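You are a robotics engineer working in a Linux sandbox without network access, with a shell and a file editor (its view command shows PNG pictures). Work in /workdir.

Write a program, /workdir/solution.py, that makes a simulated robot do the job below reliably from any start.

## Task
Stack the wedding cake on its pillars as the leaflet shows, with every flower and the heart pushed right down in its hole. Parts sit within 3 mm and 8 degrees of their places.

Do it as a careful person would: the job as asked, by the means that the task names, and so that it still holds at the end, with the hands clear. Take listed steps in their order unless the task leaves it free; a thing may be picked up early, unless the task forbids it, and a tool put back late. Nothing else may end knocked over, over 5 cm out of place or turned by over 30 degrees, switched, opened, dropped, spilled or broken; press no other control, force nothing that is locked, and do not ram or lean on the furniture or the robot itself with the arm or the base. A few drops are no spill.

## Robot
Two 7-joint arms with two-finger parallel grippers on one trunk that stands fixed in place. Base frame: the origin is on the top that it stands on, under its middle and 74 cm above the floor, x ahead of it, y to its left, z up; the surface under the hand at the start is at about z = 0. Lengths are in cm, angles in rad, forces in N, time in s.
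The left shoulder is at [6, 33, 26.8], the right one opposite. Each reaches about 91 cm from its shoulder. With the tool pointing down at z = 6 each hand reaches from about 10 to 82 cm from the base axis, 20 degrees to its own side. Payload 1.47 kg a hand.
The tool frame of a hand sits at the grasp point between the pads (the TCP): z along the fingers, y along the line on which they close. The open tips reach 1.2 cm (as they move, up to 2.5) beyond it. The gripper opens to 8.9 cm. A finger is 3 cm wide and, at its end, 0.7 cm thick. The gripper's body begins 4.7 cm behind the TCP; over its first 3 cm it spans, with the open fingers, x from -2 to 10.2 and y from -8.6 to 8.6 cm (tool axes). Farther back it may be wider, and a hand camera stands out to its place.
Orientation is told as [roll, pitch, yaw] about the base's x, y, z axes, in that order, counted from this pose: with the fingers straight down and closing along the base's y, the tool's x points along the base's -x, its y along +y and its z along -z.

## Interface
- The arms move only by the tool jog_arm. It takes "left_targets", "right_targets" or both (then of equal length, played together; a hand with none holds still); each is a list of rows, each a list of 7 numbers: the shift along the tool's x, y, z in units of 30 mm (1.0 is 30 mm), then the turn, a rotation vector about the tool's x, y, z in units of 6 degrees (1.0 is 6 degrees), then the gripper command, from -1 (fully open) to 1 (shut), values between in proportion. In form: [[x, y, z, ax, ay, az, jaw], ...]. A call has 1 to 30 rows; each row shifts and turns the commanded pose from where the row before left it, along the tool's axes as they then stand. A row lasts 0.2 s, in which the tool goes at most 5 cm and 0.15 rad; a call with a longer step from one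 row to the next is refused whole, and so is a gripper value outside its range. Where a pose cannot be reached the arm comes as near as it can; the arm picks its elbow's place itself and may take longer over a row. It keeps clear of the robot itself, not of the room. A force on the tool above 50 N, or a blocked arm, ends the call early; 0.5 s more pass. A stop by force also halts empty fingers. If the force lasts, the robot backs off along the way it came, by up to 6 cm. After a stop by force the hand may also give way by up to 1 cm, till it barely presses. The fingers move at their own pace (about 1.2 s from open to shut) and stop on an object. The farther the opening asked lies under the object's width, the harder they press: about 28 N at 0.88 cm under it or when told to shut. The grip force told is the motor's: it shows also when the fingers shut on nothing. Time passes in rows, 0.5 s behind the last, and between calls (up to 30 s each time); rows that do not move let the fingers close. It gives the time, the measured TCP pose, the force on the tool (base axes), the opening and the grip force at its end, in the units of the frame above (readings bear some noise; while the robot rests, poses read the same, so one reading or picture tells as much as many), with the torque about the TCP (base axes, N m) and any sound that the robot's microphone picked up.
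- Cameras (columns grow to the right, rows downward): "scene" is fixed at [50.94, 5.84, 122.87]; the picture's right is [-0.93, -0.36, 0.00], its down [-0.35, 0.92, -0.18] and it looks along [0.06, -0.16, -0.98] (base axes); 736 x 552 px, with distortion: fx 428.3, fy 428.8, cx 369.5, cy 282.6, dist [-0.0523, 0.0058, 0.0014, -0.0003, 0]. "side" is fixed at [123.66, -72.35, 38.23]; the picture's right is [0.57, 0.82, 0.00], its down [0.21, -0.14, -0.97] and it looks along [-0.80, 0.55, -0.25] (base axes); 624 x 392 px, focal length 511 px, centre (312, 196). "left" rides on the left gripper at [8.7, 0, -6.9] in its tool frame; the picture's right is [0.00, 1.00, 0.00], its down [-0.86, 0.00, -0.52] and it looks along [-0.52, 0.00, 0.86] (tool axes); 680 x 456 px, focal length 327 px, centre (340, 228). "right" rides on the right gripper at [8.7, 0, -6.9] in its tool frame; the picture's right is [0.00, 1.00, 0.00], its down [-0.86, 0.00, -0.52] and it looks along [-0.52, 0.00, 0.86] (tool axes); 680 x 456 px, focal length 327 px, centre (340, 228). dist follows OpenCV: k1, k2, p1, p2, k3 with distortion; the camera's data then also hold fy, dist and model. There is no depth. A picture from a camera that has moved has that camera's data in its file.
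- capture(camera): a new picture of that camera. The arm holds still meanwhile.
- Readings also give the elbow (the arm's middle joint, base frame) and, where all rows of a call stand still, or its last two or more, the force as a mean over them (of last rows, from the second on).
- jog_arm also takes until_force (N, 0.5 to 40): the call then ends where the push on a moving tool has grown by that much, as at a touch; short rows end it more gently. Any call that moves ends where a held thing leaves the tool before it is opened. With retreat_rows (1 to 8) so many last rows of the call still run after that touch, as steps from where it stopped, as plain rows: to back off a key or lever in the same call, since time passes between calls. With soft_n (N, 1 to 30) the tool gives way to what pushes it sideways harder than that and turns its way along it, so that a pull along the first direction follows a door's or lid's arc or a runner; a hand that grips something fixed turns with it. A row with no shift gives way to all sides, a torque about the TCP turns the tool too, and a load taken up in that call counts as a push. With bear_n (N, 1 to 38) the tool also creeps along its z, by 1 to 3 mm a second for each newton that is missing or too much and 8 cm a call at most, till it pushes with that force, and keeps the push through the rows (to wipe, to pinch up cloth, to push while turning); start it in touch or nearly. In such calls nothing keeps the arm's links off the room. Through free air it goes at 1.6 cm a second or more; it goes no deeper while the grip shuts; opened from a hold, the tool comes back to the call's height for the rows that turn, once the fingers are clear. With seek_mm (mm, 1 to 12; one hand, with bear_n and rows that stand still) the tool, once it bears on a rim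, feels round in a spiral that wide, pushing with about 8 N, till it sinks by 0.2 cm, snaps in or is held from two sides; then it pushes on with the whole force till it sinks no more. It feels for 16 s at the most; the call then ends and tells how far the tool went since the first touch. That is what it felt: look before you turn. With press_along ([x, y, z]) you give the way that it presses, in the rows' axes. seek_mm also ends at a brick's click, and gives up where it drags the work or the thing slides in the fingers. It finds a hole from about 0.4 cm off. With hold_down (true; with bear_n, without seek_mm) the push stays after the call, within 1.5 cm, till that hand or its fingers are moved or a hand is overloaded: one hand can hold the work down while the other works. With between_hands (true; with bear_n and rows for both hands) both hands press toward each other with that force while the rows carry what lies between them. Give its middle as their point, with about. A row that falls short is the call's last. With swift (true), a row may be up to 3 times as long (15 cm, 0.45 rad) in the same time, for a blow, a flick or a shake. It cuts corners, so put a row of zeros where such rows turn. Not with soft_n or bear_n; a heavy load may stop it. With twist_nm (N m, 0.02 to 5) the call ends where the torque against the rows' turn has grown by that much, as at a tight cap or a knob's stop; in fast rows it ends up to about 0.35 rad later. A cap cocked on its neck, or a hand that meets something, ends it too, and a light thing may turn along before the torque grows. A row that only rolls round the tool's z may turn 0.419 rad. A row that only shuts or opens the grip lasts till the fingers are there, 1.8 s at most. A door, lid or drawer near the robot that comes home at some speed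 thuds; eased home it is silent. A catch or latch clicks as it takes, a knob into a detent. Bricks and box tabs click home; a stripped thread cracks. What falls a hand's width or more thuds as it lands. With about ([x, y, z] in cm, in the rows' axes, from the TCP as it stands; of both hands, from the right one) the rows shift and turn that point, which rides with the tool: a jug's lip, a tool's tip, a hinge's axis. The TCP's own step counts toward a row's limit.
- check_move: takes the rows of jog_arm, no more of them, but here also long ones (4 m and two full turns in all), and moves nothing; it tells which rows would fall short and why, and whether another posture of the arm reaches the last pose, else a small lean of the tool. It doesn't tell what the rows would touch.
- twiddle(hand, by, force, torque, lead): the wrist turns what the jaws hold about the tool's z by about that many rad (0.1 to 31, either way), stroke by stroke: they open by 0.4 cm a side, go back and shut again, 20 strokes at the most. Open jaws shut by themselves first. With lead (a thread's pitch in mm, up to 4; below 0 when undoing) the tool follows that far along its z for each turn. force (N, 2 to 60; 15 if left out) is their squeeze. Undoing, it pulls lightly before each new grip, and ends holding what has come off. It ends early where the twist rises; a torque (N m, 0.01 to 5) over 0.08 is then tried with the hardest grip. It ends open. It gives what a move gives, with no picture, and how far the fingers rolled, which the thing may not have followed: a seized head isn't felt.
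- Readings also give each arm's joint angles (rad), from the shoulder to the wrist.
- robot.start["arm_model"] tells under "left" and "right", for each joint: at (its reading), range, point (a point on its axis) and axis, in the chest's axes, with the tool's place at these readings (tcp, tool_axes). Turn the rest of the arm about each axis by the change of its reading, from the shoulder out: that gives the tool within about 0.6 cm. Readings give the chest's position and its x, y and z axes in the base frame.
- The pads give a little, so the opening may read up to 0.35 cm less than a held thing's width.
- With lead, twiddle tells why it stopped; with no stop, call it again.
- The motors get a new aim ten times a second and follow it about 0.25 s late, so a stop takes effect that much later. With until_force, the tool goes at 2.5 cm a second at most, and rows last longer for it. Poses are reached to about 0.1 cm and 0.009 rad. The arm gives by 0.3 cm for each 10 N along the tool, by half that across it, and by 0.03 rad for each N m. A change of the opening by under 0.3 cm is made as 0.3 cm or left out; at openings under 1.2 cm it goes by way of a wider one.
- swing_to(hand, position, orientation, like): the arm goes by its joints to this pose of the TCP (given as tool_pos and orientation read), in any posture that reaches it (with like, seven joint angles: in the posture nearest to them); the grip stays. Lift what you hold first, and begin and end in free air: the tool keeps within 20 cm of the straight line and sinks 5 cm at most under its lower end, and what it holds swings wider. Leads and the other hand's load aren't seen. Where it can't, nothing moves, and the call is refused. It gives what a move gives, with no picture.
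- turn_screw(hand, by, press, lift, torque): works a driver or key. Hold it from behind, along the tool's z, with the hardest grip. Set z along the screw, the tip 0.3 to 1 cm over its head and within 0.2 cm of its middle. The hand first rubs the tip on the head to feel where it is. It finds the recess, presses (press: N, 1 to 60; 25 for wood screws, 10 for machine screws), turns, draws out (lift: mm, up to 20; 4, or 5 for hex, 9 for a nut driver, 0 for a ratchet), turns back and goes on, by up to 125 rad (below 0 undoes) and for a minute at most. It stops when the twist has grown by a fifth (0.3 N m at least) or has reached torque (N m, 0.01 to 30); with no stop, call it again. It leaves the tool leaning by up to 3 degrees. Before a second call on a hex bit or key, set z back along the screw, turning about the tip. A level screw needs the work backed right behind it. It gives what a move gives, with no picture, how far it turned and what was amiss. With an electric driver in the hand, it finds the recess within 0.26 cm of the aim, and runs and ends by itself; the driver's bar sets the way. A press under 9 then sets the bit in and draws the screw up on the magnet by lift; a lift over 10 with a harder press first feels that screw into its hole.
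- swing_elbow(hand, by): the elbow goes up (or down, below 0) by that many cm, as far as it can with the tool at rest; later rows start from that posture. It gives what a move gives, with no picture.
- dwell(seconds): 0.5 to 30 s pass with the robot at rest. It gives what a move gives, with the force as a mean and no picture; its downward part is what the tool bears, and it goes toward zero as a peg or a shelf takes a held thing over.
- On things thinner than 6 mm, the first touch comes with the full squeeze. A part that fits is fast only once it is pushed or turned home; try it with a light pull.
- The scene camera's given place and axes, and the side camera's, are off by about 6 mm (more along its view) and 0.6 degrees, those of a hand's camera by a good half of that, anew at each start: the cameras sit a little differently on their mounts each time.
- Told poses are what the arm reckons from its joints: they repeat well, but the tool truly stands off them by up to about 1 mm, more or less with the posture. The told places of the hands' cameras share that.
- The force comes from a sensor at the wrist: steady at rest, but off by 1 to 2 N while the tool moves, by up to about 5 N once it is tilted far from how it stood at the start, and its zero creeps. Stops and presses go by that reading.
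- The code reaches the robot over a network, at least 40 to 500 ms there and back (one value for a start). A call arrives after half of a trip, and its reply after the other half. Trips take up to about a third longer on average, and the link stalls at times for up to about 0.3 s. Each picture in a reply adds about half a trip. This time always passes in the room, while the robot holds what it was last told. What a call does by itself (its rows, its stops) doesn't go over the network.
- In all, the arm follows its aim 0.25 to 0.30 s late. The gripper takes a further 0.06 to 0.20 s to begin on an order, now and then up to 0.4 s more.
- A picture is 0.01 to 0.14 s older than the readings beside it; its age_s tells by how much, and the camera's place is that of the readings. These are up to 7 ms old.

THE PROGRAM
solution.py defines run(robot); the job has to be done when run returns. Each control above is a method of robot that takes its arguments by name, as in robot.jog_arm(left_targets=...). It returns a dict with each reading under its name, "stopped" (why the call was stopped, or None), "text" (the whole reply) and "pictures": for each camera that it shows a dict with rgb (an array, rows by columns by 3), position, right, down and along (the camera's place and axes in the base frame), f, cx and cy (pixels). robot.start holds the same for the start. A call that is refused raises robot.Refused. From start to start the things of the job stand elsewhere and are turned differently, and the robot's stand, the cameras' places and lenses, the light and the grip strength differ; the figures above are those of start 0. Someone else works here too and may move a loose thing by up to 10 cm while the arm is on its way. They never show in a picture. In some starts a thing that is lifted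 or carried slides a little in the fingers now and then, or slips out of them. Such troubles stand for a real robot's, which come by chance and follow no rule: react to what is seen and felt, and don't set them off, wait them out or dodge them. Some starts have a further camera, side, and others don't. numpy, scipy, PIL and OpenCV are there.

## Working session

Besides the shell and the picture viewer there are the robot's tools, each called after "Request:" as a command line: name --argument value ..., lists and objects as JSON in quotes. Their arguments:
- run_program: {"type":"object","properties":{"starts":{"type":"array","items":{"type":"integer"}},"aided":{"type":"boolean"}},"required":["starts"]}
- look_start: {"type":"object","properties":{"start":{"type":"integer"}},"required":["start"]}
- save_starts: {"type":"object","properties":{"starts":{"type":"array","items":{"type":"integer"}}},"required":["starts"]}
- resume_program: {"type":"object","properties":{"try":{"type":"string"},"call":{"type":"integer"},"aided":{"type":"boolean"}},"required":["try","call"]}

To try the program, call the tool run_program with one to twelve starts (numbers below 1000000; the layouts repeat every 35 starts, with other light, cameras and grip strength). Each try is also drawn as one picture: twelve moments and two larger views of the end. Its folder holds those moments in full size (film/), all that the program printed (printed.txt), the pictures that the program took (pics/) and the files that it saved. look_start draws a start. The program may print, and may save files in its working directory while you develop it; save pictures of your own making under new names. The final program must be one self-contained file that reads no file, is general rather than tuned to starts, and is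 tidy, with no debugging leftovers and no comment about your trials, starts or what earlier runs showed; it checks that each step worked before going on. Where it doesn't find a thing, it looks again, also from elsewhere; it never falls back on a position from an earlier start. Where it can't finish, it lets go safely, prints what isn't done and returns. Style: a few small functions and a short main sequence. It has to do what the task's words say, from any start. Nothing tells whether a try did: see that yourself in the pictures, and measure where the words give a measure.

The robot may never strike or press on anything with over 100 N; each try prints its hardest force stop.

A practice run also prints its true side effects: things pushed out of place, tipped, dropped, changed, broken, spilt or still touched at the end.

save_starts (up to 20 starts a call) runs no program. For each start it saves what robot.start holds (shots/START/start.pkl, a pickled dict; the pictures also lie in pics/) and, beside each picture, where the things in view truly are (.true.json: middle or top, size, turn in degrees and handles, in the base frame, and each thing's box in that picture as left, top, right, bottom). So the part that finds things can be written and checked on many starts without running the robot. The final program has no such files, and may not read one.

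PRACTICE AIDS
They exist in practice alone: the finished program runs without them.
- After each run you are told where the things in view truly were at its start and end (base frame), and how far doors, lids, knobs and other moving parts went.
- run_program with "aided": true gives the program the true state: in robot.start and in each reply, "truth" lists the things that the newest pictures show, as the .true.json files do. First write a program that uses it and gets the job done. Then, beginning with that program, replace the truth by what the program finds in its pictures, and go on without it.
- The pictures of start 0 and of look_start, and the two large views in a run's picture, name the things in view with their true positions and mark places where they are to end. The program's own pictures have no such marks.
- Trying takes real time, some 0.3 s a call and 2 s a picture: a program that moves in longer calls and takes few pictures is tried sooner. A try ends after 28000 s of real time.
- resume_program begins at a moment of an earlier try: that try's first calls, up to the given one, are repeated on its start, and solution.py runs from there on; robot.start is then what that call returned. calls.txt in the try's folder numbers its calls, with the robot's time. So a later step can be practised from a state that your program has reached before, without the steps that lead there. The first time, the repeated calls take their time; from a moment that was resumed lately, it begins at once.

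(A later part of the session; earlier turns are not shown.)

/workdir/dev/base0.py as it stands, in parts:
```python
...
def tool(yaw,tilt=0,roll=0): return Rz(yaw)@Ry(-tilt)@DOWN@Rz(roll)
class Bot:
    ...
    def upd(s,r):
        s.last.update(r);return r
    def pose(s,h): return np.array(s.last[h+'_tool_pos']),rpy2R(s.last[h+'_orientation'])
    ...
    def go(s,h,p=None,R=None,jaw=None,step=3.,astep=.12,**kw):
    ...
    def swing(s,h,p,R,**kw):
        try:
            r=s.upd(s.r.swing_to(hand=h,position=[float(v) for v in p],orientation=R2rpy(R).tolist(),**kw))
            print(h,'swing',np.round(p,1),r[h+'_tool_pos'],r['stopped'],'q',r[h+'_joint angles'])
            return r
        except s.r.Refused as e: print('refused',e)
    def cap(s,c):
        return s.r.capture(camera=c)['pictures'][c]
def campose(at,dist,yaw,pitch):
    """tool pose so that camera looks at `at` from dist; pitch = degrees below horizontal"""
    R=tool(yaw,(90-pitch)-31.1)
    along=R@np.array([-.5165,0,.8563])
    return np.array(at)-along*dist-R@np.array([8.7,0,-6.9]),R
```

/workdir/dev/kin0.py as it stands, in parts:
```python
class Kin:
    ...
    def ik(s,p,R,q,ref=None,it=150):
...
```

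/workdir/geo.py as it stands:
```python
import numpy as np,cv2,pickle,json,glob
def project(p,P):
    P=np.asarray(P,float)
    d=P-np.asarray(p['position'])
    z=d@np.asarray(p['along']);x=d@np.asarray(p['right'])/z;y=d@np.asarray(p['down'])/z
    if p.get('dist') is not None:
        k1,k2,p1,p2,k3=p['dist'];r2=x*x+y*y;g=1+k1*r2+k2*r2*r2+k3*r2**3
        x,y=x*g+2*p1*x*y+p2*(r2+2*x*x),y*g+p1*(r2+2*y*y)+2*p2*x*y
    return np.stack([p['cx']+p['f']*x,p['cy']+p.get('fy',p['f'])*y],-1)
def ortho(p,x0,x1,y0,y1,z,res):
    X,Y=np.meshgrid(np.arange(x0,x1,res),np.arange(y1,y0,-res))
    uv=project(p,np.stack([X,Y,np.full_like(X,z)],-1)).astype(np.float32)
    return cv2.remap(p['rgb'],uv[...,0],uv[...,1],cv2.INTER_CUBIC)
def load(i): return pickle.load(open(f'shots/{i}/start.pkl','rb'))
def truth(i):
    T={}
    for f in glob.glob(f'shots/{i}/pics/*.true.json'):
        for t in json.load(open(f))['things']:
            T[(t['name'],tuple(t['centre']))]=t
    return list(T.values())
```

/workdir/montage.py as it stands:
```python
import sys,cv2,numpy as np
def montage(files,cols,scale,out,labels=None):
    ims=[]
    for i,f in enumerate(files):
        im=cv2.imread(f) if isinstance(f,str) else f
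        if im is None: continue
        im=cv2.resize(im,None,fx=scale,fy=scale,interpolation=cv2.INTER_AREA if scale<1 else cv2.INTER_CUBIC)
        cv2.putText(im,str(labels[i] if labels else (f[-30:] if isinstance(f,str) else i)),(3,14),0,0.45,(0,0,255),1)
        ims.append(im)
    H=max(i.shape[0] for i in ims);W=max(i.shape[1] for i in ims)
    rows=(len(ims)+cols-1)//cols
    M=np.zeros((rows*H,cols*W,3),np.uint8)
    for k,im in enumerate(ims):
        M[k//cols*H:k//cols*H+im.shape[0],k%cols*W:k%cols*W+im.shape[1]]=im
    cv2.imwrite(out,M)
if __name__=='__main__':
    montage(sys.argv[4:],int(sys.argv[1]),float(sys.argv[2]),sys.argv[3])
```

View /workdir/tmp/m1.png

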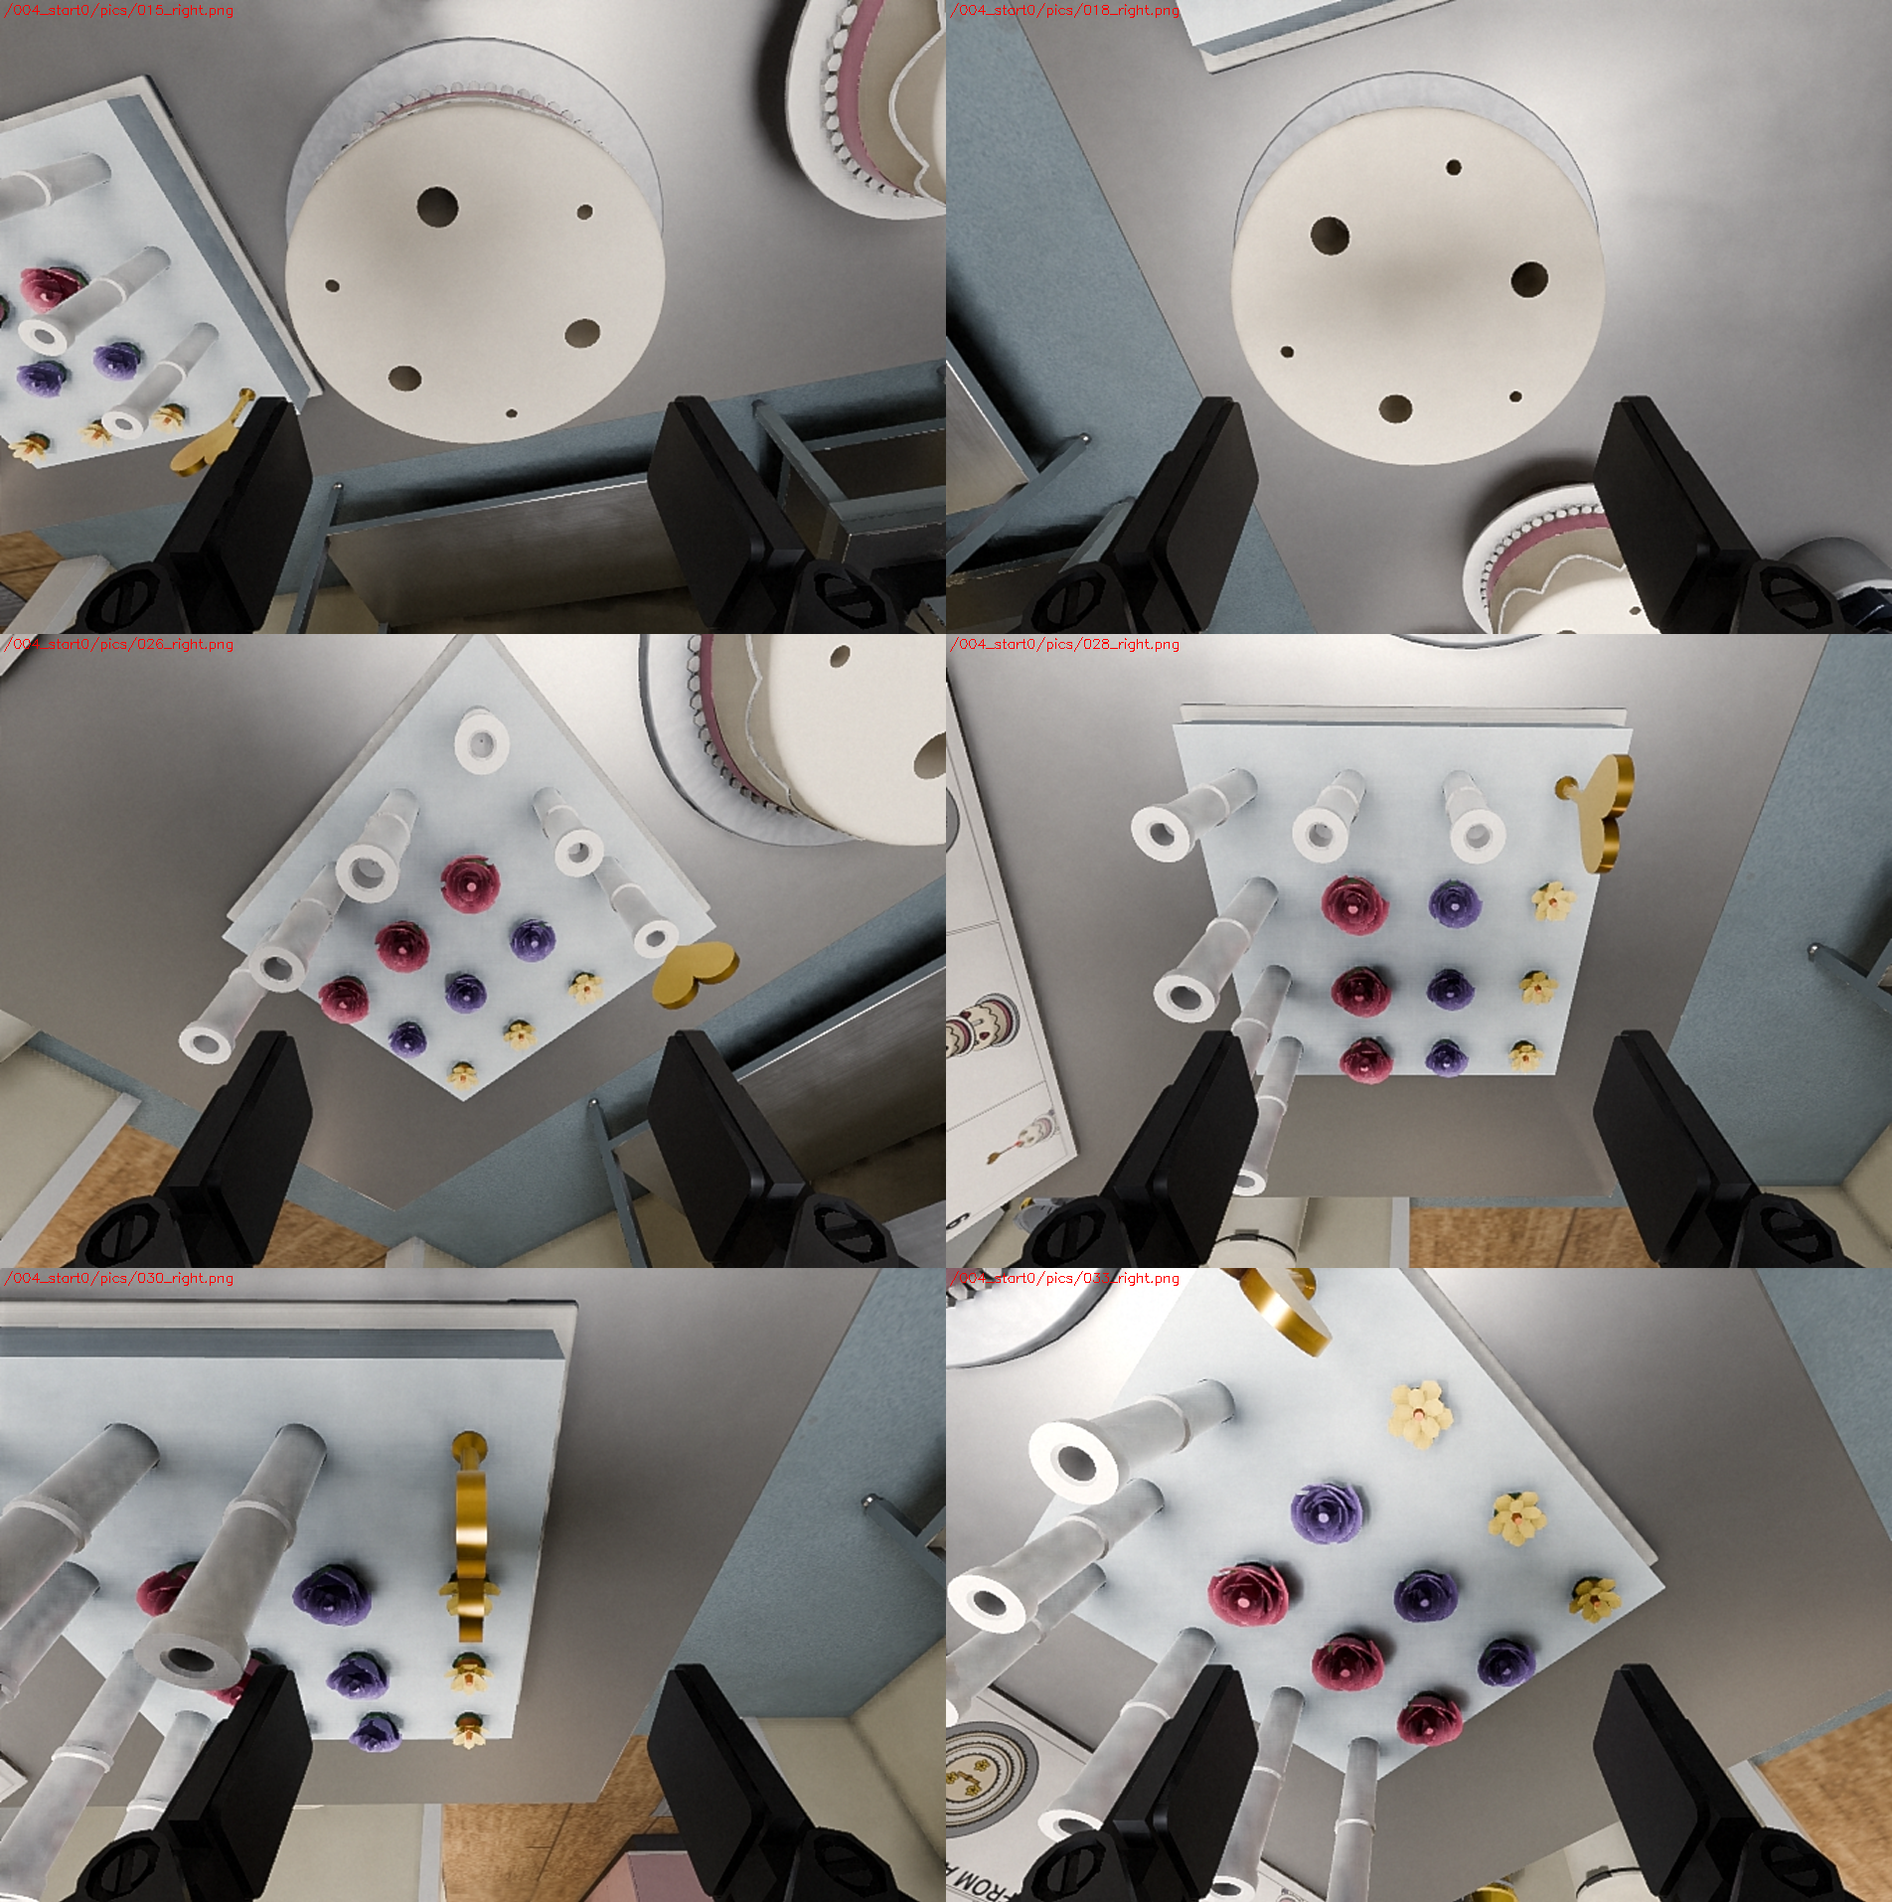

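View /workdir/tmp/m2.png

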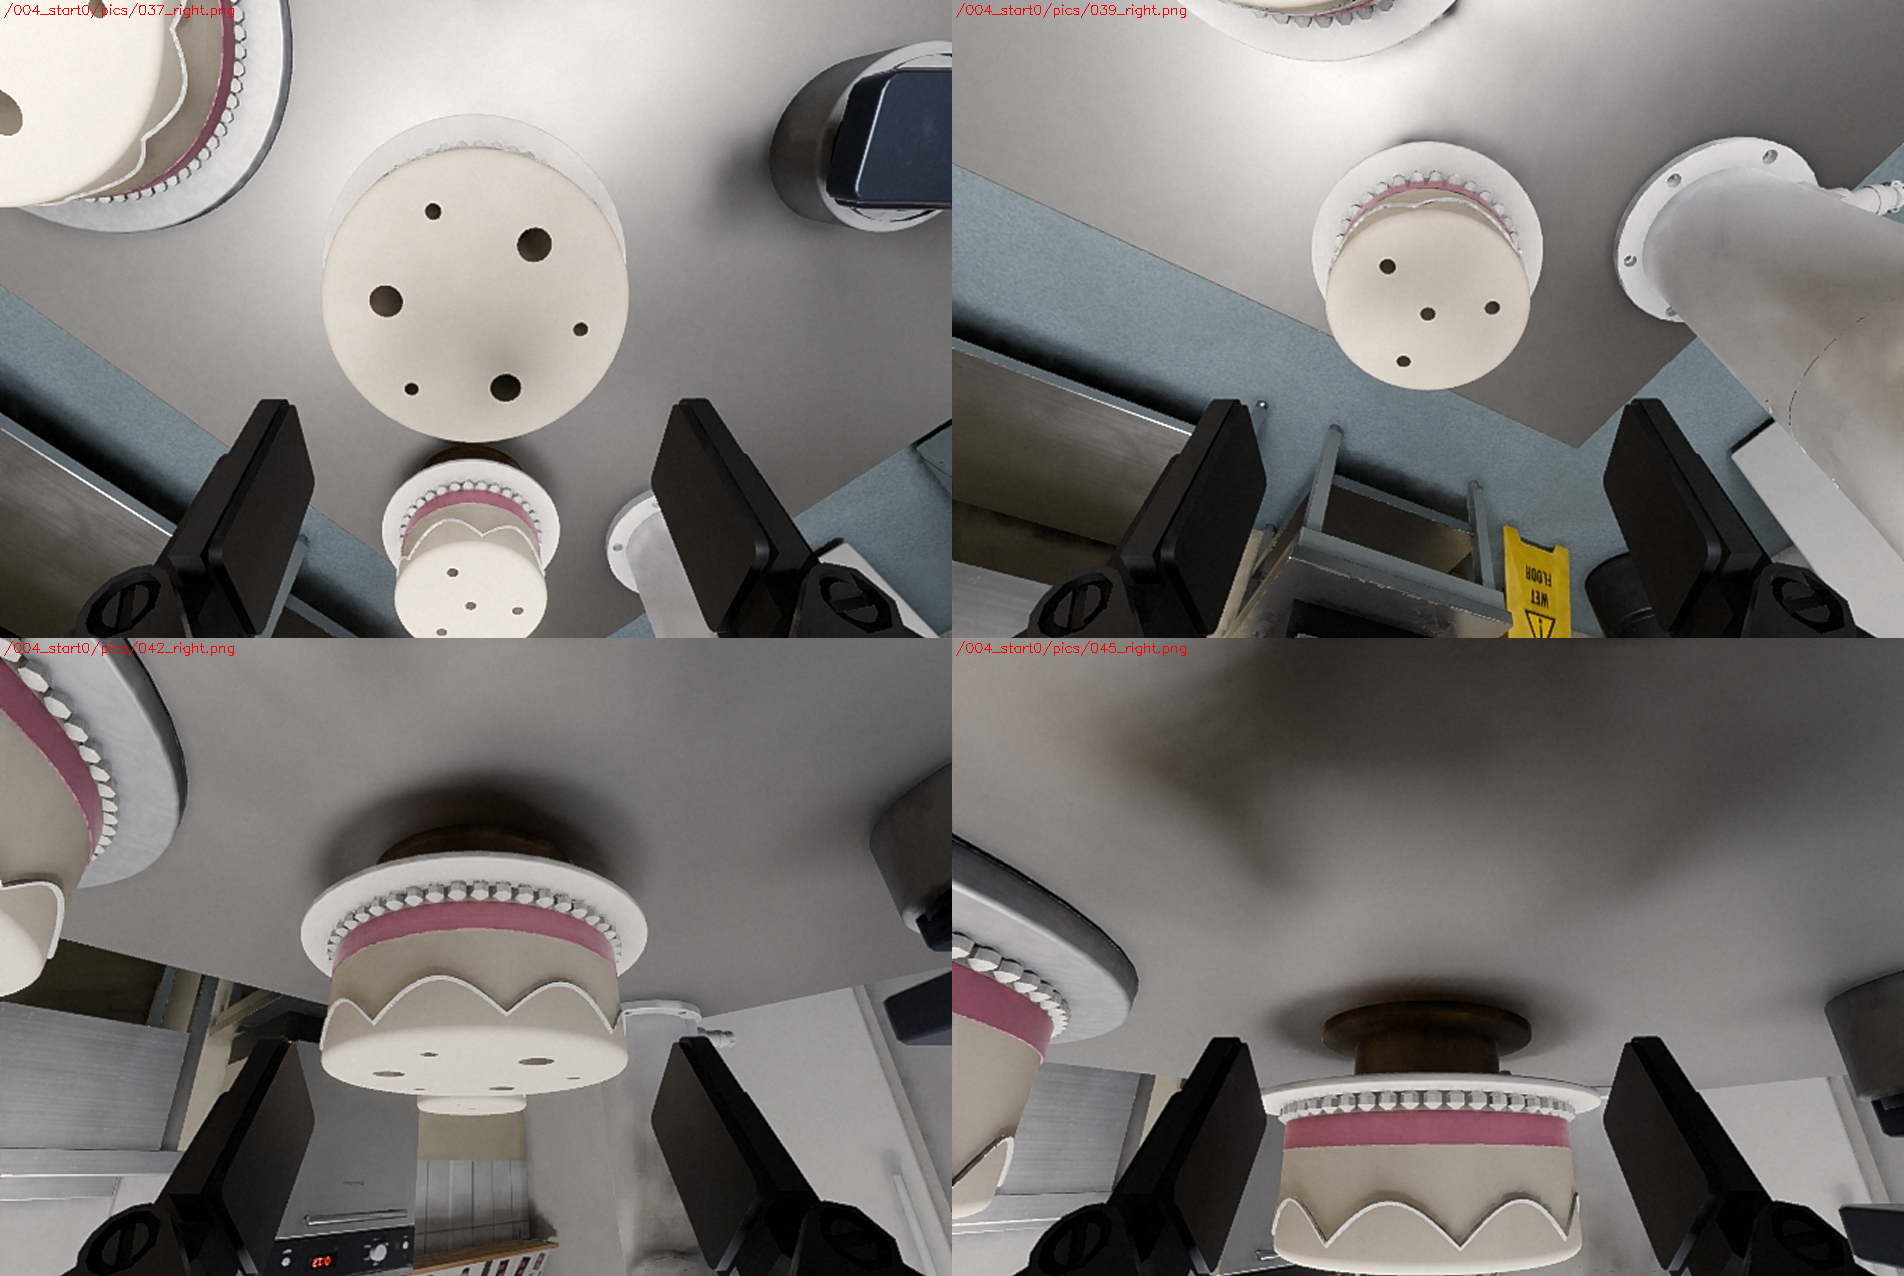

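```bash
cd /workdir; cat >> geo.py <<'E'
def loadpic(f):
    p=json.load(open(f.replace('.png','.json')))
    for k in ('position','right','down','along','dist'):
        if k in p: p[k]=np.array(p[k])
    p['rgb']=cv2.imread(f)[...,::-1].copy();return p
def rays(p,uv):
    uv=np.asarray(uv,float)
    x=(uv[...,0]-p['cx'])/p['f'];y=(uv[...,1]-p['cy'])/p.get('fy',p['f'])
    return x[...,None]*p['right']+y[...,None]*p['down']+p['along']
def onplane(p,uv,z):
    d=rays(p,uv);return p['position']+d*((z-p['position'][2])/d[...,2])[...,None]
E
cat > dev/meas1.py <<'E'
import sys;sys.path.insert(0,'.')
from geo import *
from scipy.optimize import least_squares
from scipy.spatial.transform import Rotation as Rot
from scipy.ndimage import map_coordinates
def circ(P):
    A=np.c_[2*P[:,:2],np.ones(len(P))];s=np.linalg.lstsq(A,(P[:,:2]**2).sum(1),rcond=None)[0]
    return s[:2],np.sqrt(s[2]+s[:2]@s[:2])
def holes(p,c,z,R):
    g=p['rgb'].astype(np.float32).mean(2)
    bg=cv2.morphologyEx(g,cv2.MORPH_CLOSE,np.ones((45,45)))
    n,l,st,ce=cv2.connectedComponentsWithStats((g<.7*bg).astype(np.uint8))
    out=[]
    for i in range(1,n):
        P=onplane(p,ce[i],z)
        if np.linalg.norm(P[:2]-c)>R or st[i,4]<15: continue
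        r0=np.sqrt(st[i,4]/np.pi)
        a=np.linspace(0,2*np.pi,32,endpoint=False);rr=np.arange(r0*.4,r0*1.5+2,.1)
        U=ce[i][0]+np.cos(a)[:,None]*rr;V=ce[i][1]+np.sin(a)[:,None]*rr
        pr=map_coordinates(cv2.GaussianBlur(g,(0,0),.7),[V,U],order=3)
        k=np.argmax(np.gradient(pr,axis=1),1)
        e=np.c_[U[range(32),k],V[range(32),k]]
        cc,r=circ(onplane(p,e,z));out.append((cc,r,project(p,[*cc,z])))
    return out
d='runs/004_start0/pics/'
obs=[]
for n,c,z,R in [('015',(47.6,-6.6),8.7,9),('018',(47.6,-6.6),8.7,9),('021',(47.6,-6.6),8.7,9),('023',(47.6,-6.6),8.7,9),('037',(24.1,8),10.9,6.5),('039',(24.3,28.3),10.2,4.2)]:
    p=loadpic(d+n+'_right.png');H=holes(p,np.array(c),z,R)
    C=np.mean([h[0] for h in H],0)
    print(n,C.round(2),sorted([(round(float(np.degrees(np.arctan2(*(h[0]-C)[::-1]))),1),round(float(np.linalg.norm(h[0]-C)),3),round(2*float(h[1]),3)) for h in H]))
    obs.append((p,sorted(H,key=lambda h:np.arctan2(*(h[0]-C)[::-1]))))
def corr(p,x):
    R=np.c_[p['right'],p['down'],p['along']];R2=R@Rot.from_rotvec(x[3:6]).as_matrix()
    return dict(p,position=p['position']+R@x[:3],right=R2[:,0],down=R2[:,1],along=R2[:,2])
def res(x):
    P=np.c_[x[6:18].reshape(6,2),np.full(6,x[18])]
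    return np.concatenate([(project(corr(p,x),P)-[h[2] for h in H]).ravel() for p,H in obs[:4]]+[x[:3]/.4*.2,x[3:6]/.006*.2])
x0=np.r_[np.zeros(6),np.ravel([h[0] for h in obs[0][1]]),8.7]
s=least_squares(res,x0);x=s.x;print(x[:3],np.degrees(x[3:6]),x[18],s.fun.round(1))
P=x[6:18].reshape(6,2);C=P.mean(0);print(C,np.linalg.norm(P-C,axis=1),np.degrees(np.arctan2(*(P-C).T[::-1])))
pickle.dump(x[:6],open('tmp/corr0.pkl','wb'))
for n,c,z,R in [('015',(47.6,-6.6),8.7,9),('037',(24.1,8),10.9,6.5),('039',(24.3,28.3),10.2,4.2)]:
    p=corr(loadpic(d+n+'_right.png'),x);H=holes(p,np.array(c),z,R)
    C=np.mean([h[0] for h in H],0)
    print(n,C.round(2),sorted([(round(float(np.degrees(np.arctan2(*(h[0]-C)[::-1]))),1),round(float(np.linalg.norm(h[0]-C)),3),round(2*float(h[1]),3)) for h in H]))
from montage import montage
ims=[]
for n in ('026','028','033'):
    p=corr(loadpic(d+n+'_right.png'),x);ims.append(ortho(p,45,85,-48,-8,3.6,.06)[...,::-1].copy())
montage(ims,3,1,'tmp/m1.png')
E
python3 dev/meas1.py
```

```text
015 [47.31 -6.64] [(-132.6, 5.903, 1.893), (-72.4, 7.405, 0.699), (-12.6, 5.934, 1.87), (47.5, 7.368, 0.661), (107.6, 5.908, 1.869), (167.3, 7.406, 0.712)]
018 [47.67 -6.74] [(-132.4, 5.948, 1.881), (-72.6, 7.429, 0.698), (-12.4, 5.937, 1.897), (47.7, 7.45, 0.689), (107.5, 5.946, 1.872), (167.6, 7.404, 0.682)]
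021 [47.5 -6.3] [(-132.3, 5.948, 1.883), (-72.5, 7.411, 0.671), (-12.4, 5.92, 1.872), (47.5, 7.427, 0.705), (107.4, 5.936, 1.899), (167.6, 7.419, 0.717)]
023 [47.4  -6.58] [(-132.3, 5.959, 1.901), (-72.4, 7.456, 0.716), (-12.2, 5.961, 1.907), (47.7, 7.441, 0.718), (107.7, 5.956, 1.893), (167.6, 7.443, 0.713)]
037 [24.02  7.84] [(-128.7, 4.255, 1.553), (-68.7, 5.137, 0.704), (-8.5, 4.253, 1.559), (51.4, 5.152, 0.686), (111.4, 4.241, 1.549), (171.5, 5.135, 0.693)]
039 [24.11 28.16] [(-68.7, 3.057, 0.72), (51.3, 3.062, 0.695), (62.4, 0.004, 0.707), (171.5, 3.061, 0.709)]
[-0.18920782  0.09547413  0.00747538] [-0.21343327  0.34294655  0.20744835] 8.590067687320003 [-0.2  0.1 -0.1  0.1  0.1  0.2  0.   0.2  0.1  0.1 -0.1 -0.  -0.  -0.1
 -0.  -0.1  0.  -0.1  0.1 -0.2  0.1 -0.2 -0.  -0.1 -0.1 -0.  -0.1  0.
 -0.1  0.1 -0.2 -0.1 -0.1 -0.  -0.2 -0.   0.2 -0.   0.2 -0.   0.1 -0.1
  0.   0.1  0.1  0.1  0.2  0.2 -0.1  0.   0.  -0.1  0.2  0.1]
[47.58364599 -6.52501636] [5.98518285 7.47889111 5.98571495 7.48544575 5.98468914 7.47881544] [-132.55542882  -72.64474074  -12.58839026   47.42421603  107.40405027
  167.41981969]
015 [47.52 -6.56] [(-132.6, 5.944, 1.899), (-72.6, 7.433, 0.7), (-12.7, 5.954, 1.879), (47.4, 7.433, 0.667), (107.4, 5.945, 1.886), (167.3, 7.435, 0.717)]
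037 [24.07  8.03] [(-128.7, 4.265, 1.559), (-68.8, 5.156, 0.705), (-8.7, 4.263, 1.56), (51.3, 5.162, 0.688), (111.2, 4.262, 1.557), (171.3, 5.156, 0.697)]
039 [24.22 28.34] [(-68.8, 3.079, 0.723), (42.7, 0.004, 0.711), (51.3, 3.077, 0.699), (171.3, 3.075, 0.714)]
```

```bash
cd /workdir; cat >> dev/kin0.py <<'E'
def mk(robot):
    b=Bot(robot)
    K={h:Kin(robot.start['arm_model'][h]) for h in('left','right')}
    def solve(h,p,R):
        p=np.array(p,float);w=p-R[:,2]*24
        sh=K[h].pt[0];az=np.arctan2(w[1]-sh[1],w[0]-sh[0])*(1 if h=='right' else -1)
        best=None
        for q7 in (0,-2,2):
          for q5 in (0,1.5,-1.5):
            q,e=K[h].ik(p,R,[az,.1,0,1.3,q5,1.2,q7],it=60)
            c=e*100+abs(q[4])*.3+abs(q[2])+max(0,abs(q[6])-2)
            if best is None or c<best[0]: best=(c,q,e)
        return best[1],best[2]
    def sw(h,p,R):
        q,e=solve(h,p,R)
        if e>.01: print('ik',np.round(q,2),round(e,4))
        return b.swing(h,p,R,like=q.tolist())
    b.sw=sw;b.K=K;b.solve=solve
    return b
def J(g): return 1-2*g/8.87
def short(r,h): return (r[h+'_tool_pos'],r[h+'_contact_force'],r[h+'_moment'],r[h+'_finger_gap'],r[h+'_finger_force'],r['stopped'])
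E
cat > dev/e3.py <<'E'
def run(robot):
    b=mk(robot)
    C=np.array([47.58,-6.53])
    def hole(r,a): return C+r*np.array([np.cos(np.radians(a)),np.sin(np.radians(a))])
    b.sw('right',[50,-25,32],tool(180))
    ST=np.array([48,-12,24])
    p,R=campose(ST+[0,0,-2],17,-90,10);b.sw('left',p,R)
    R=tool(180)
    def cycle(name,xy,z,w,tgt,zin,lift=22,yaw=180,tilt=0):
        print('==',name)
        R=tool(yaw,tilt)
        b.sw('right',[*xy,lift],R)
        b.go('right',[*xy,z+4],R,jaw=J(w+1.2));b.go('right',[*xy,z],R,step=1.5)
        b.cap('right')
        r=b.go('right',jaw=J(max(0,w-.7)));print(r['right_finger_force'])
        for k in range(3): r=b.go('right',[*xy,z+.4*(k+1)],R)
        b.go('right',[*xy,lift+2],R)
        b.go('right',ST+[0,0,2 if 'pillar' not in name else 6],tool(180));b.cap('right');b.cap('left')
        if tgt is None:
            b.go('right',[*xy,lift+2],R);tgt=xy
        b.go('right',[*tgt,zin+.5],R);b.go('right',[*tgt,zin+.5],R);b.cap('right')
        r=b.go('right',[*tgt,zin-9],R,step=.5,until_force=3);print(r['text'].split('\n')[0:1],short(r,'right'))
        r=robot.dwell(seconds=.5);b.upd(r);print(short(r,'right'))
        p,_=b.pose('right')
        r=b.go('right',p-[0,0,1.5],R,step=.2,until_force=8);print(short(r,'right'))
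        b.go('right',jaw=J(w+1.2));b.go('right',[*tgt,26],R);b.cap('right')
    cycle('rose',(61.0,-28.1),6.6,3.3,hole(7.48,-72.6),6.6-1.2+8.7)
    cycle('long pillar',(57.0,-32.1),13.5,2.0,hole(5.98,-132.55),13.5-.8+8.7,lift=28)
    cycle('purple',(69.2,-28.4),6.5,2.7,None,6.5+2.4)
    cycle('daisy',(73.2,-24.5),6.4,2.3,None,6.4+2.4)
    cycle('short pillar',(56.7,-23.9),12,1.7,None,12+2.7,lift=27)
E
cat dev/base0.py dev/kin0.py dev/e3.py > solution.py
```

```text
(no output)
```

Request:
run_program --starts '[0]'

```text
start 0: the program ran to its end; ended at 152 s after 110 calls; force stops 0; side effects: none; picture: runs/005_start0/film.png
truly, at the start (base frame, cm): bottom cake tier middle [47.6, -6.6, 4.4], turned 138.0 degrees; large sugar rose middle [69.4, -36.6, 3.6], turned 135.0 degrees; large sugar rose middle [65.2, -32.4, 3.6], turned 135.0 degrees; large sugar rose middle [61.0, -28.1, 3.6], turned 135.0 degrees; long cake pillar middle [65.5, -40.6, 7.4], turned 135.0 degrees; long cake pillar middle [61.2, -36.3, 7.4], turned 135.0 degrees; long cake pillar middle [57.0, -32.1, 7.4], turned 135.0 degrees; middle cake tier middle [24.1, 8.0, 7.0], turned 142.0 degrees; small sugar rose middle [73.4, -32.7, 3.4], turned 135.0 degrees; small sugar rose middle [69.2, -28.4, 3.4], turned 135.0 degrees; small sugar rose middle [64.9, -24.2, 3.4], turned 135.0 degrees; short cake pillar middle [60.7, -19.9, 6.6], turned 135.0 degrees; short cake pillar middle [56.7, -23.9, 6.6], turned 135.0 degrees; short cake pillar middle [52.8, -27.9, 6.6], turned 135.0 degrees; top cake tier middle [24.3, 28.3, 6.7], turned 142.0 degrees; yellow sugar daisy middle [77.4, -28.7, 3.2], turned 135.0 degrees
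truly, at the end (base frame, cm): bottom cake tier middle [47.6, -6.6, 4.4], turned 138.0 degrees; large sugar rose middle [69.4, -36.6, 3.6], turned 135.0 degrees; large sugar rose middle [65.2, -32.4, 3.6], turned 135.0 degrees; large sugar rose middle [49.9, -13.7, 8.7], turned 135.0 degrees; long cake pillar middle [65.5, -40.6, 7.4], turned 135.0 degrees; long cake pillar middle [61.2, -36.3, 7.4], turned 135.0 degrees; long cake pillar middle [43.6, -11.0, 7.8], turned 96.0 degrees; middle cake tier middle [24.1, 8.0, 7.0], turned 142.0 degrees; small sugar rose middle [73.4, -32.7, 3.4], turned 135.0 degrees; small sugar rose middle [69.2, -28.4, 3.4], turned 135.0 degrees; small sugar rose middle [64.9, -24.2, 3.4], turned 135.0 degrees; short cake pillar middle [60.7, -19.9, 6.6], turned 135.0 degrees; short cake pillar middle [56.6, -23.9, 6.6], turned 135.0 degrees; short cake pillar middle [52.8, -27.9, 6.6], turned 135.0 degrees; top cake tier middle [24.3, 28.3, 6.7], turned 142.0 degrees; yellow sugar daisy middle [77.4, -28.7, 3.2], turned 135.0 degrees
, 0.5, -0.3] gap 1.92 None q [0.143, 0.269, 0.033, 2.002, -0.009, 0.876, 0.18]
right go [ 56.7 -23.9  13.2] err [-0.03  0.05 -0.05] [-0.2 -0.4  0.1] F [-0.1, 0.3, 0.0] gap 1.92 None q [0.15, 0.257, 0.033, 2.012, -0.017, 0.867, 0.192]
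right go [ 56.7 -23.9  29. ] err [ 0.01  0.   -0.04] [0.1 0.1 0.1] F [0.2, 0.1, -0.5] gap 1.92 None q [0.143, 0.126, 0.037, 1.712, -0.003, 1.306, 0.178]
right go [ 48. -12.  30.] err [-0.01  0.01  0.02] [-0.1  0.3  0.1] F [0.2, 0.1, -0.2] gap 1.92 None q [0.288, -0.03, 0.173, 1.866, 0.005, 1.311, 0.459]
right go [ 56.7 -23.9  29. ] err [ 0.03 -0.1   0.07] [ 0.1 -0.  -0.3] F [-0.2, 0.6, 0.0] gap 1.92 None q [0.14, 0.124, 0.038, 1.712, -0.003, 1.306, 0.183]
right go [ 56.7 -23.9  15.2] err [ 0.01  0.04 -0.01] [ 0.2 -0.3  0.2] F [-0.3, 0.2, -0.3] gap 1.92 None q [0.14, 0.227, 0.04, 1.986, -0.009, 0.922, 0.18]
right go [ 56.7 -23.9  15.2] err [0.   0.04 0.03] [ 0.   0.2 -0.4] F [0.0, 0.1, -0.1] gap 1.92 None q [0.141, 0.232, 0.038, 1.976, -0.01, 0.935, 0.192]
right go [ 56.7 -23.9   5.7] err [0.06 0.01 6.24] [ 0.1  0.1 -0.4] F [0.0, 0.2, 0.6] gap 1.92 stopped in row 9 (right hand): the force on the tool changed by as much as was asked; the commanded pose now lies on the row's line, as far along as the tool got q [0.141, 0.283, 0.038, 2.011, -0.012, 0.85, 0.192]
['t: 146.0'] ([56.76, -23.89, 11.94], [0.0, 0.2, 0.6], [-0.02, -0.07, 0.0], 1.92, 22.7, "stopped in row 9 (right hand): the force on the tool changed by as much as was asked; the commanded pose now lies on the row's line, as far along as the tool got")
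([56.65, -23.9, 11.94], [0.6, 0.9, 0.0], [0.02, -0.07, 0.01], 1.92, 22.7, None)
right go [ 56.65 -23.9   10.44] err [0.12 0.01 1.49] [-0.4 -0.2  0.1] F [0.4, 0.1, 0.3] gap 1.92 stopped in row 5 (right hand): the force on the tool changed by as much as was asked; the commanded pose now lies on the row's line, as far along as the tool got q [0.145, 0.279, 0.038, 2.016, -0.023, 0.843, 0.194]
([56.77, -23.89, 11.93], [0.4, 0.1, 0.3], [-0.03, -0.07, 0.0], 1.92, 22.4, "stopped in row 5 (right hand): the force on the tool changed by as much as was asked; the commanded pose now lies on the row's line, as far along as the tool got")
right go [ 56.77 -23.89  11.93] err [-0.1  -0.02  0.  ] [0. 0. 0.] F [0.0, 0.3, 0.2] gap 2.87 None q [0.143, 0.278, 0.038, 2.019, -0.023, 0.843, 0.194]
right go [ 56.7 -23.9  26. ] err [ 0.02 -0.01 -0.05] [-0.   0.3  0.1] F [0.0, 0.3, -0.5] gap 2.87 None q [0.138, 0.138, 0.042, 1.782, -0.005, 1.227, 0.18]
```

```bash
cd /workdir; sed -e 's/ q \[.*//' -e 's/the force on the tool changed.*/FORCE/' runs/005_start0/printed.txt | cut -c1-170 | head -75; python3 - <<'E'
import cv2,glob
from montage import montage
f=sorted(glob.glob('runs/005_start0/pics/*.png'))[4:]
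ims=[cv2.imread(x)[60:400,200:480] for x in f]
montage(ims,5,1.15,'tmp/m1.png',labels=[x[-14:] for x in f])
E
```

```text
right swing [ 50 -25  32] [49.96, -24.98, 32.0] None
left swing [48.  -6.2 27. ] [47.99, -6.18, 26.95] None
== rose
right swing [ 61.  -28.1  22. ] [60.99, -28.08, 22.06] None
right go [ 61.  -28.1  10.6] err [0.08 0.02 0.01] [ 0.1 -0.1  0. ] F [-0.2, 0.2, -0.1] gap 4.49 None
right go [ 61.  -28.1   6.6] err [-0.04 -0.03 -0.04] [ 0.1 -0.1  0. ] F [0.0, 0.1, 0.0] gap 4.49 None
right go [ 60.96 -28.13   6.56] err [ 0.   -0.01  0.1 ] [0. 0. 0.] F [-0.1, 0.2, 2.5] gap 3.37 None
16.8
right go [ 61.  -28.1   7. ] err [-0.02 -0.01 -0.05] [ 0.  -0.1  0. ] F [-0.5, -0.1, -0.1] gap 3.37 None
right go [ 61.  -28.1   7.4] err [-0.02  0.01 -0.06] [-0.1  0.4 -0. ] F [-0.2, 0.4, -0.1] gap 3.37 None
right go [ 61.  -28.1   7.8] err [0.   0.02 0.04] [-0.  -0.1 -0. ] F [-0.1, 0.1, -0.2] gap 3.37 None
right go [ 61.  -28.1  24. ] err [ 0.04  0.04 -0.08] [-0.  -0.1 -0. ] F [-0.2, 0.2, 0.0] gap 3.37 None
right go [ 48. -12.  26.] err [-0.02 -0.01  0.  ] [-0.  -0.1 -0. ] F [-0.1, 0.3, 0.1] gap 3.37 None
right go [ 49.82 -13.67  14.6 ] err [ 0.03 -0.02 -0.05] [-0.  -0.1 -0. ] F [0.0, 0.2, -0.1] gap 3.37 None
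right go [ 49.82 -13.67  14.6 ] err [ 0.03  0.01 -0.01] [-0.  -0.1 -0. ] F [0.0, 0.2, -0.1] gap 3.37 None
right go [ 49.82 -13.67   5.1 ] err [-0.01 -0.03  7.71] [ 0.  0. -0.] F [-0.3, -0.3, -0.6] gap 3.37 stopped in row 5 (right hand): FORCE
['t: 30.2'] ([49.81, -13.7, 12.81], [-0.3, -0.3, -0.6], [-0.06, 0.0, 0.0], 3.37, 17.0, "stopped in row 5 (right hand): FORCE
([49.84, -13.71, 12.84], [-0.6, -0.4, -0.6], [-0.07, 0.02, 0.0], 3.37, 16.2, None)
right go [ 49.84 -13.71  11.34] err [0.02 0.02 0.45] [-0.  -0.1 -0. ] F [0.1, -0.7, 0.6] gap 3.37 stopped in row 8 (right hand): FORCE
([49.86, -13.69, 11.79], [0.1, -0.7, 0.6], [-0.06, -0.01, 0.0], 3.37, 16.8, "stopped in row 8 (right hand): FORCE
right go [ 49.86 -13.69  11.79] err [-0.01  0.03 -0.02] [0. 0. 0.] F [0.0, 0.3, 0.1] gap 4.52 None
right go [ 49.82 -13.67  26.  ] err [-0.04 -0.   -0.03] [-0.  -0.1 -0. ] F [0.1, 0.1, -0.2] gap 4.52 None
== long pillar
right swing [ 57.  -32.1  28. ] [56.97, -32.04, 27.96] None
right go [ 57.  -32.1  17.5] err [ 0.02 -0.07  0.  ] [ 0.  -0.1  0.1] F [-0.1, 0.4, 0.1] gap 3.2 None
right go [ 57.  -32.1  13.5] err [ 0.06 -0.04  0.02] [-0.  -0.1 -0. ] F [0.0, 0.2, 0.2] gap 3.2 None
right go [ 57.06 -32.14  13.52] err [-0.03 -0.01  0.04] [0. 0. 0.] F [-0.1, 0.2, 0.4] gap 2.24 None
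23.2
right go [ 57.  -32.1  13.9] err [-0.02  0.04 -0.05] [ 0.  -0.2  0.1] F [0.2, -0.1, -0.3] gap 2.24 None
right go [ 57.  -32.1  14.3] err [ 0.   -0.01 -0.05] [-0.2  0.4 -0.5] F [0.1, 0.0, -0.3] gap 2.24 None
right go [ 57.  -32.1  14.7] err [0.01 0.05 0.06] [ 0.  -0.1  0. ] F [0.1, 0.3, -0.4] gap 2.24 None
right go [ 57.  -32.1  30. ] err [-0.05 -0.15 -0.02] [0. 0. 0.] F [-0.1, 0.1, -0.6] gap 2.24 None
right go [ 48. -12.  30.] err [-0.03 -0.01  0.09] [0.2 0.  0.1] F [-0.1, 0.2, 0.0] gap 2.24 None
right go [ 43.54 -10.94  21.9 ] err [ 0.41 -0.12  0.63] [ 0.9 -0.1 -0.6] F [7.4, -2.8, 8.4] gap 2.24 None
right go [ 43.54 -10.94  21.9 ] err [ 0.25 -0.09  0.32] [ 0.8  0.2 -0.3] F [9.9, -4.2, 12.1] gap 2.24 None
right go [ 43.54 -10.94  12.4 ] err [0.3  0.01 9.62] [ 1.1  0.1 -0.3] F [0.6, -0.6, 0.3] gap 2.24 stopped in row 3 (right hand): FORCE
['t: 57.2'] ([43.84, -10.93, 22.02], [0.6, -0.6, 0.3], [0.07, 0.03, -0.01], 2.24, 22.8, "stopped in row 3 (right hand): FORCE
([43.85, -10.94, 22.05], [0.4, -0.6, 0.0], [0.05, 0.02, -0.01], 2.24, 23.2, None)
right go [ 43.85 -10.94  20.55] err [ 0.04 -0.02  1.19] [ 0.6 -0.1 -0.2] F [0.0, -1.0, 1.7] gap 2.24 stopped in row 7 (right hand): FORCE
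([43.89, -10.96, 21.74], [0.0, -1.0, 1.7], [0.12, 0.01, 0.03], 2.24, 22.7, "stopped in row 7 (right hand): FORCE
right go [ 43.89 -10.96  21.74] err [-0.08 -0.01  0.02] [-0.4  0.  -0.1] F [1.5, -0.6, 0.5] gap 3.25 None
right go [ 43.54 -10.94  26.  ] err [ 0.04  0.03 -0.05] [-0.1  0.1  0.2] F [0.3, 0.5, 0.0] gap 3.25 None
== purple
right swing [ 69.2 -28.4  22. ] [69.26, -28.56, 21.99] None
right go [ 69.2 -28.4  10.5] err [ 0.02  0.09 -0.01] [-0.3 -0.1 -0.1] F [-0.2, 0.3, -0.3] gap 3.93 None
right go [ 69.2 -28.4   6.5] err [-0.01  0.07  0.03] [0.2 0.  0.4] F [0.1, 0.2, -0.2] gap 3.93 None
right go [ 69.19 -28.33   6.53] err [-0.02 -0.01  0.01] [0. 0. 0.] F [0.1, 0.3, 0.0] gap 2.75 None
16.4
right go [ 69.2 -28.4   6.9] err [-0.02 -0.07 -0.06] [-0.3 -0.1 -0.3] F [-0.1, 0.2, -0.2] gap 2.75 None
right go [ 69.2 -28.4   7.3] err [0.04 0.   0.08] [0.1 0.1 0.2] F [-0.6, -0.6, 0.1] gap 2.75 None
right go [ 69.2 -28.4   7.7] err [ 0.02  0.03 -0.01] [0.1 0.1 0.2] F [-0.4, -0.2, -0.2] gap 2.75 None
right go [ 69.2 -28.4  24. ] err [-0.11  0.04 -0.03] [-0.3 -0.1 -0.3] F [0.2, 0.1, -0.2] gap 2.75 None
right go [ 48. -12.  26.] err [-0.04  0.05  0.03] [ 0.1 -0.1 -0.2] F [0.1, 0.3, -0.2] gap 2.75 None
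right go [ 69.2 -28.4  24. ] err [ 0.05  0.   -0.01] [0.2 0.  0.2] F [0.0, 0.5, -0.1] gap 2.75 None
right go [ 69.2 -28.4   9.4] err [ 0.03 -0.01 -0.05] [-0.4 -0.   0.2] F [0.0, 0.1, 0.0] gap 2.75 None
right go [ 69.2 -28.4   9.4] err [ 0.01 -0.02  0.07] [ 0.2  0.3 -0.3] F [0.1, 0.4, 0.0] gap 2.75 None
right go [ 69.2 -28.4  -0.1] err [0.02 0.01 6.63] [ 0.1  0.2 -0.3] F [-0.2, 0.1, 0.6] gap 2.75 stopped in row 8 (right hand): FORCE
['t: 86.8'] ([69.22, -28.39, 6.53], [-0.2, 0.1, 0.6], [-0.02, 0.0, 0.0], 2.75, 16.4, "stopped in row 8 (right hand): FORCE
([69.23, -28.39, 6.53], [0.0, 0.2, 0.2], [-0.03, 0.0, 0.0], 2.75, 16.6, None)
right go [ 69.23 -28.39   5.03] err [0.  0.  1.5] [ 0.1  0.2 -0.3] F [0.0, 0.1, 0.4] gap 2.75 stopped in row 4 (right hand): FORCE
([69.23, -28.39, 6.53], [0.0, 0.1, 0.4], [-0.01, 0.02, 0.0], 2.75, 16.8, "stopped in row 4 (right hand): FORCE
right go [ 69.23 -28.39   6.53] err [0.   0.03 0.  ] [ 0.1 -0.2  0.3] F [0.0, 0.1, 0.0] gap 3.93 None
right go [ 69.2 -28.4  26. ] err [-0.03 -0.01 -0.04] [ 0.2 -0.  -0.1] F [0.5, 0.2, -0.6] gap 3.93 None
== daisy
right swing [ 73.2 -24.5  22. ] [73.19, -24.51, 21.96] None
right go [ 73.2 -24.5  10.4] err [ 0.09 -0.09  0.09] [-0.2 -0.3  0. ] F [-0.1, 0.1, 0.3] gap 3.52 None
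right go [ 73.2 -24.5   6.4] err [-0.08  0.08 -0.05] [ 0.3  0.1 -0. ] F [0.0, 0.0, 0.0] gap 3.52 None
right go [ 73.12 -24.42   6.35] err [-0.01 -0.01 -0.01] [0. 0. 0.] F [0.1, 0.1, 0.1] gap 2.36 None
16.9
right go [ 73.2 -24.5   6.8] err [-0.02  0.02  0.01] [-0.1  0.  -0. ] F [-0.8, 1.1, -0.5] gap 2.36 None
right go [ 73.2 -24.5   7.2] err [ 0.03  0.04 -0.03] [ 0.   0.1 -0. ] F [-1.8, 2.0, -0.9] gap 2.36 None
right go [ 73.2 -24.5   7.6] err [0.02 0.02 0.04] [ 0.  0. -0.] F [-1.7, 2.2, -0.6] gap 2.36 None
right go [ 73.2 -24.5  24. ] err [ 0.03 -0.04  0.  ] [-0.2  0.  -0. ] F [-0.1, 0.1, -0.6] gap 2.36 None
right go [ 48. -12.  26.] err [-0.07 -0.05  0.03] [0.1 0.  0.1] F [0.1, 0.1, 0.0] gap 2.36 None
right go [ 73.2 -24.5  24. ] err [ 0.15 -0.07  0.09] [0.3 0.  0.1] F [0.0, 0.5, 0.7] gap 2.36 None
```

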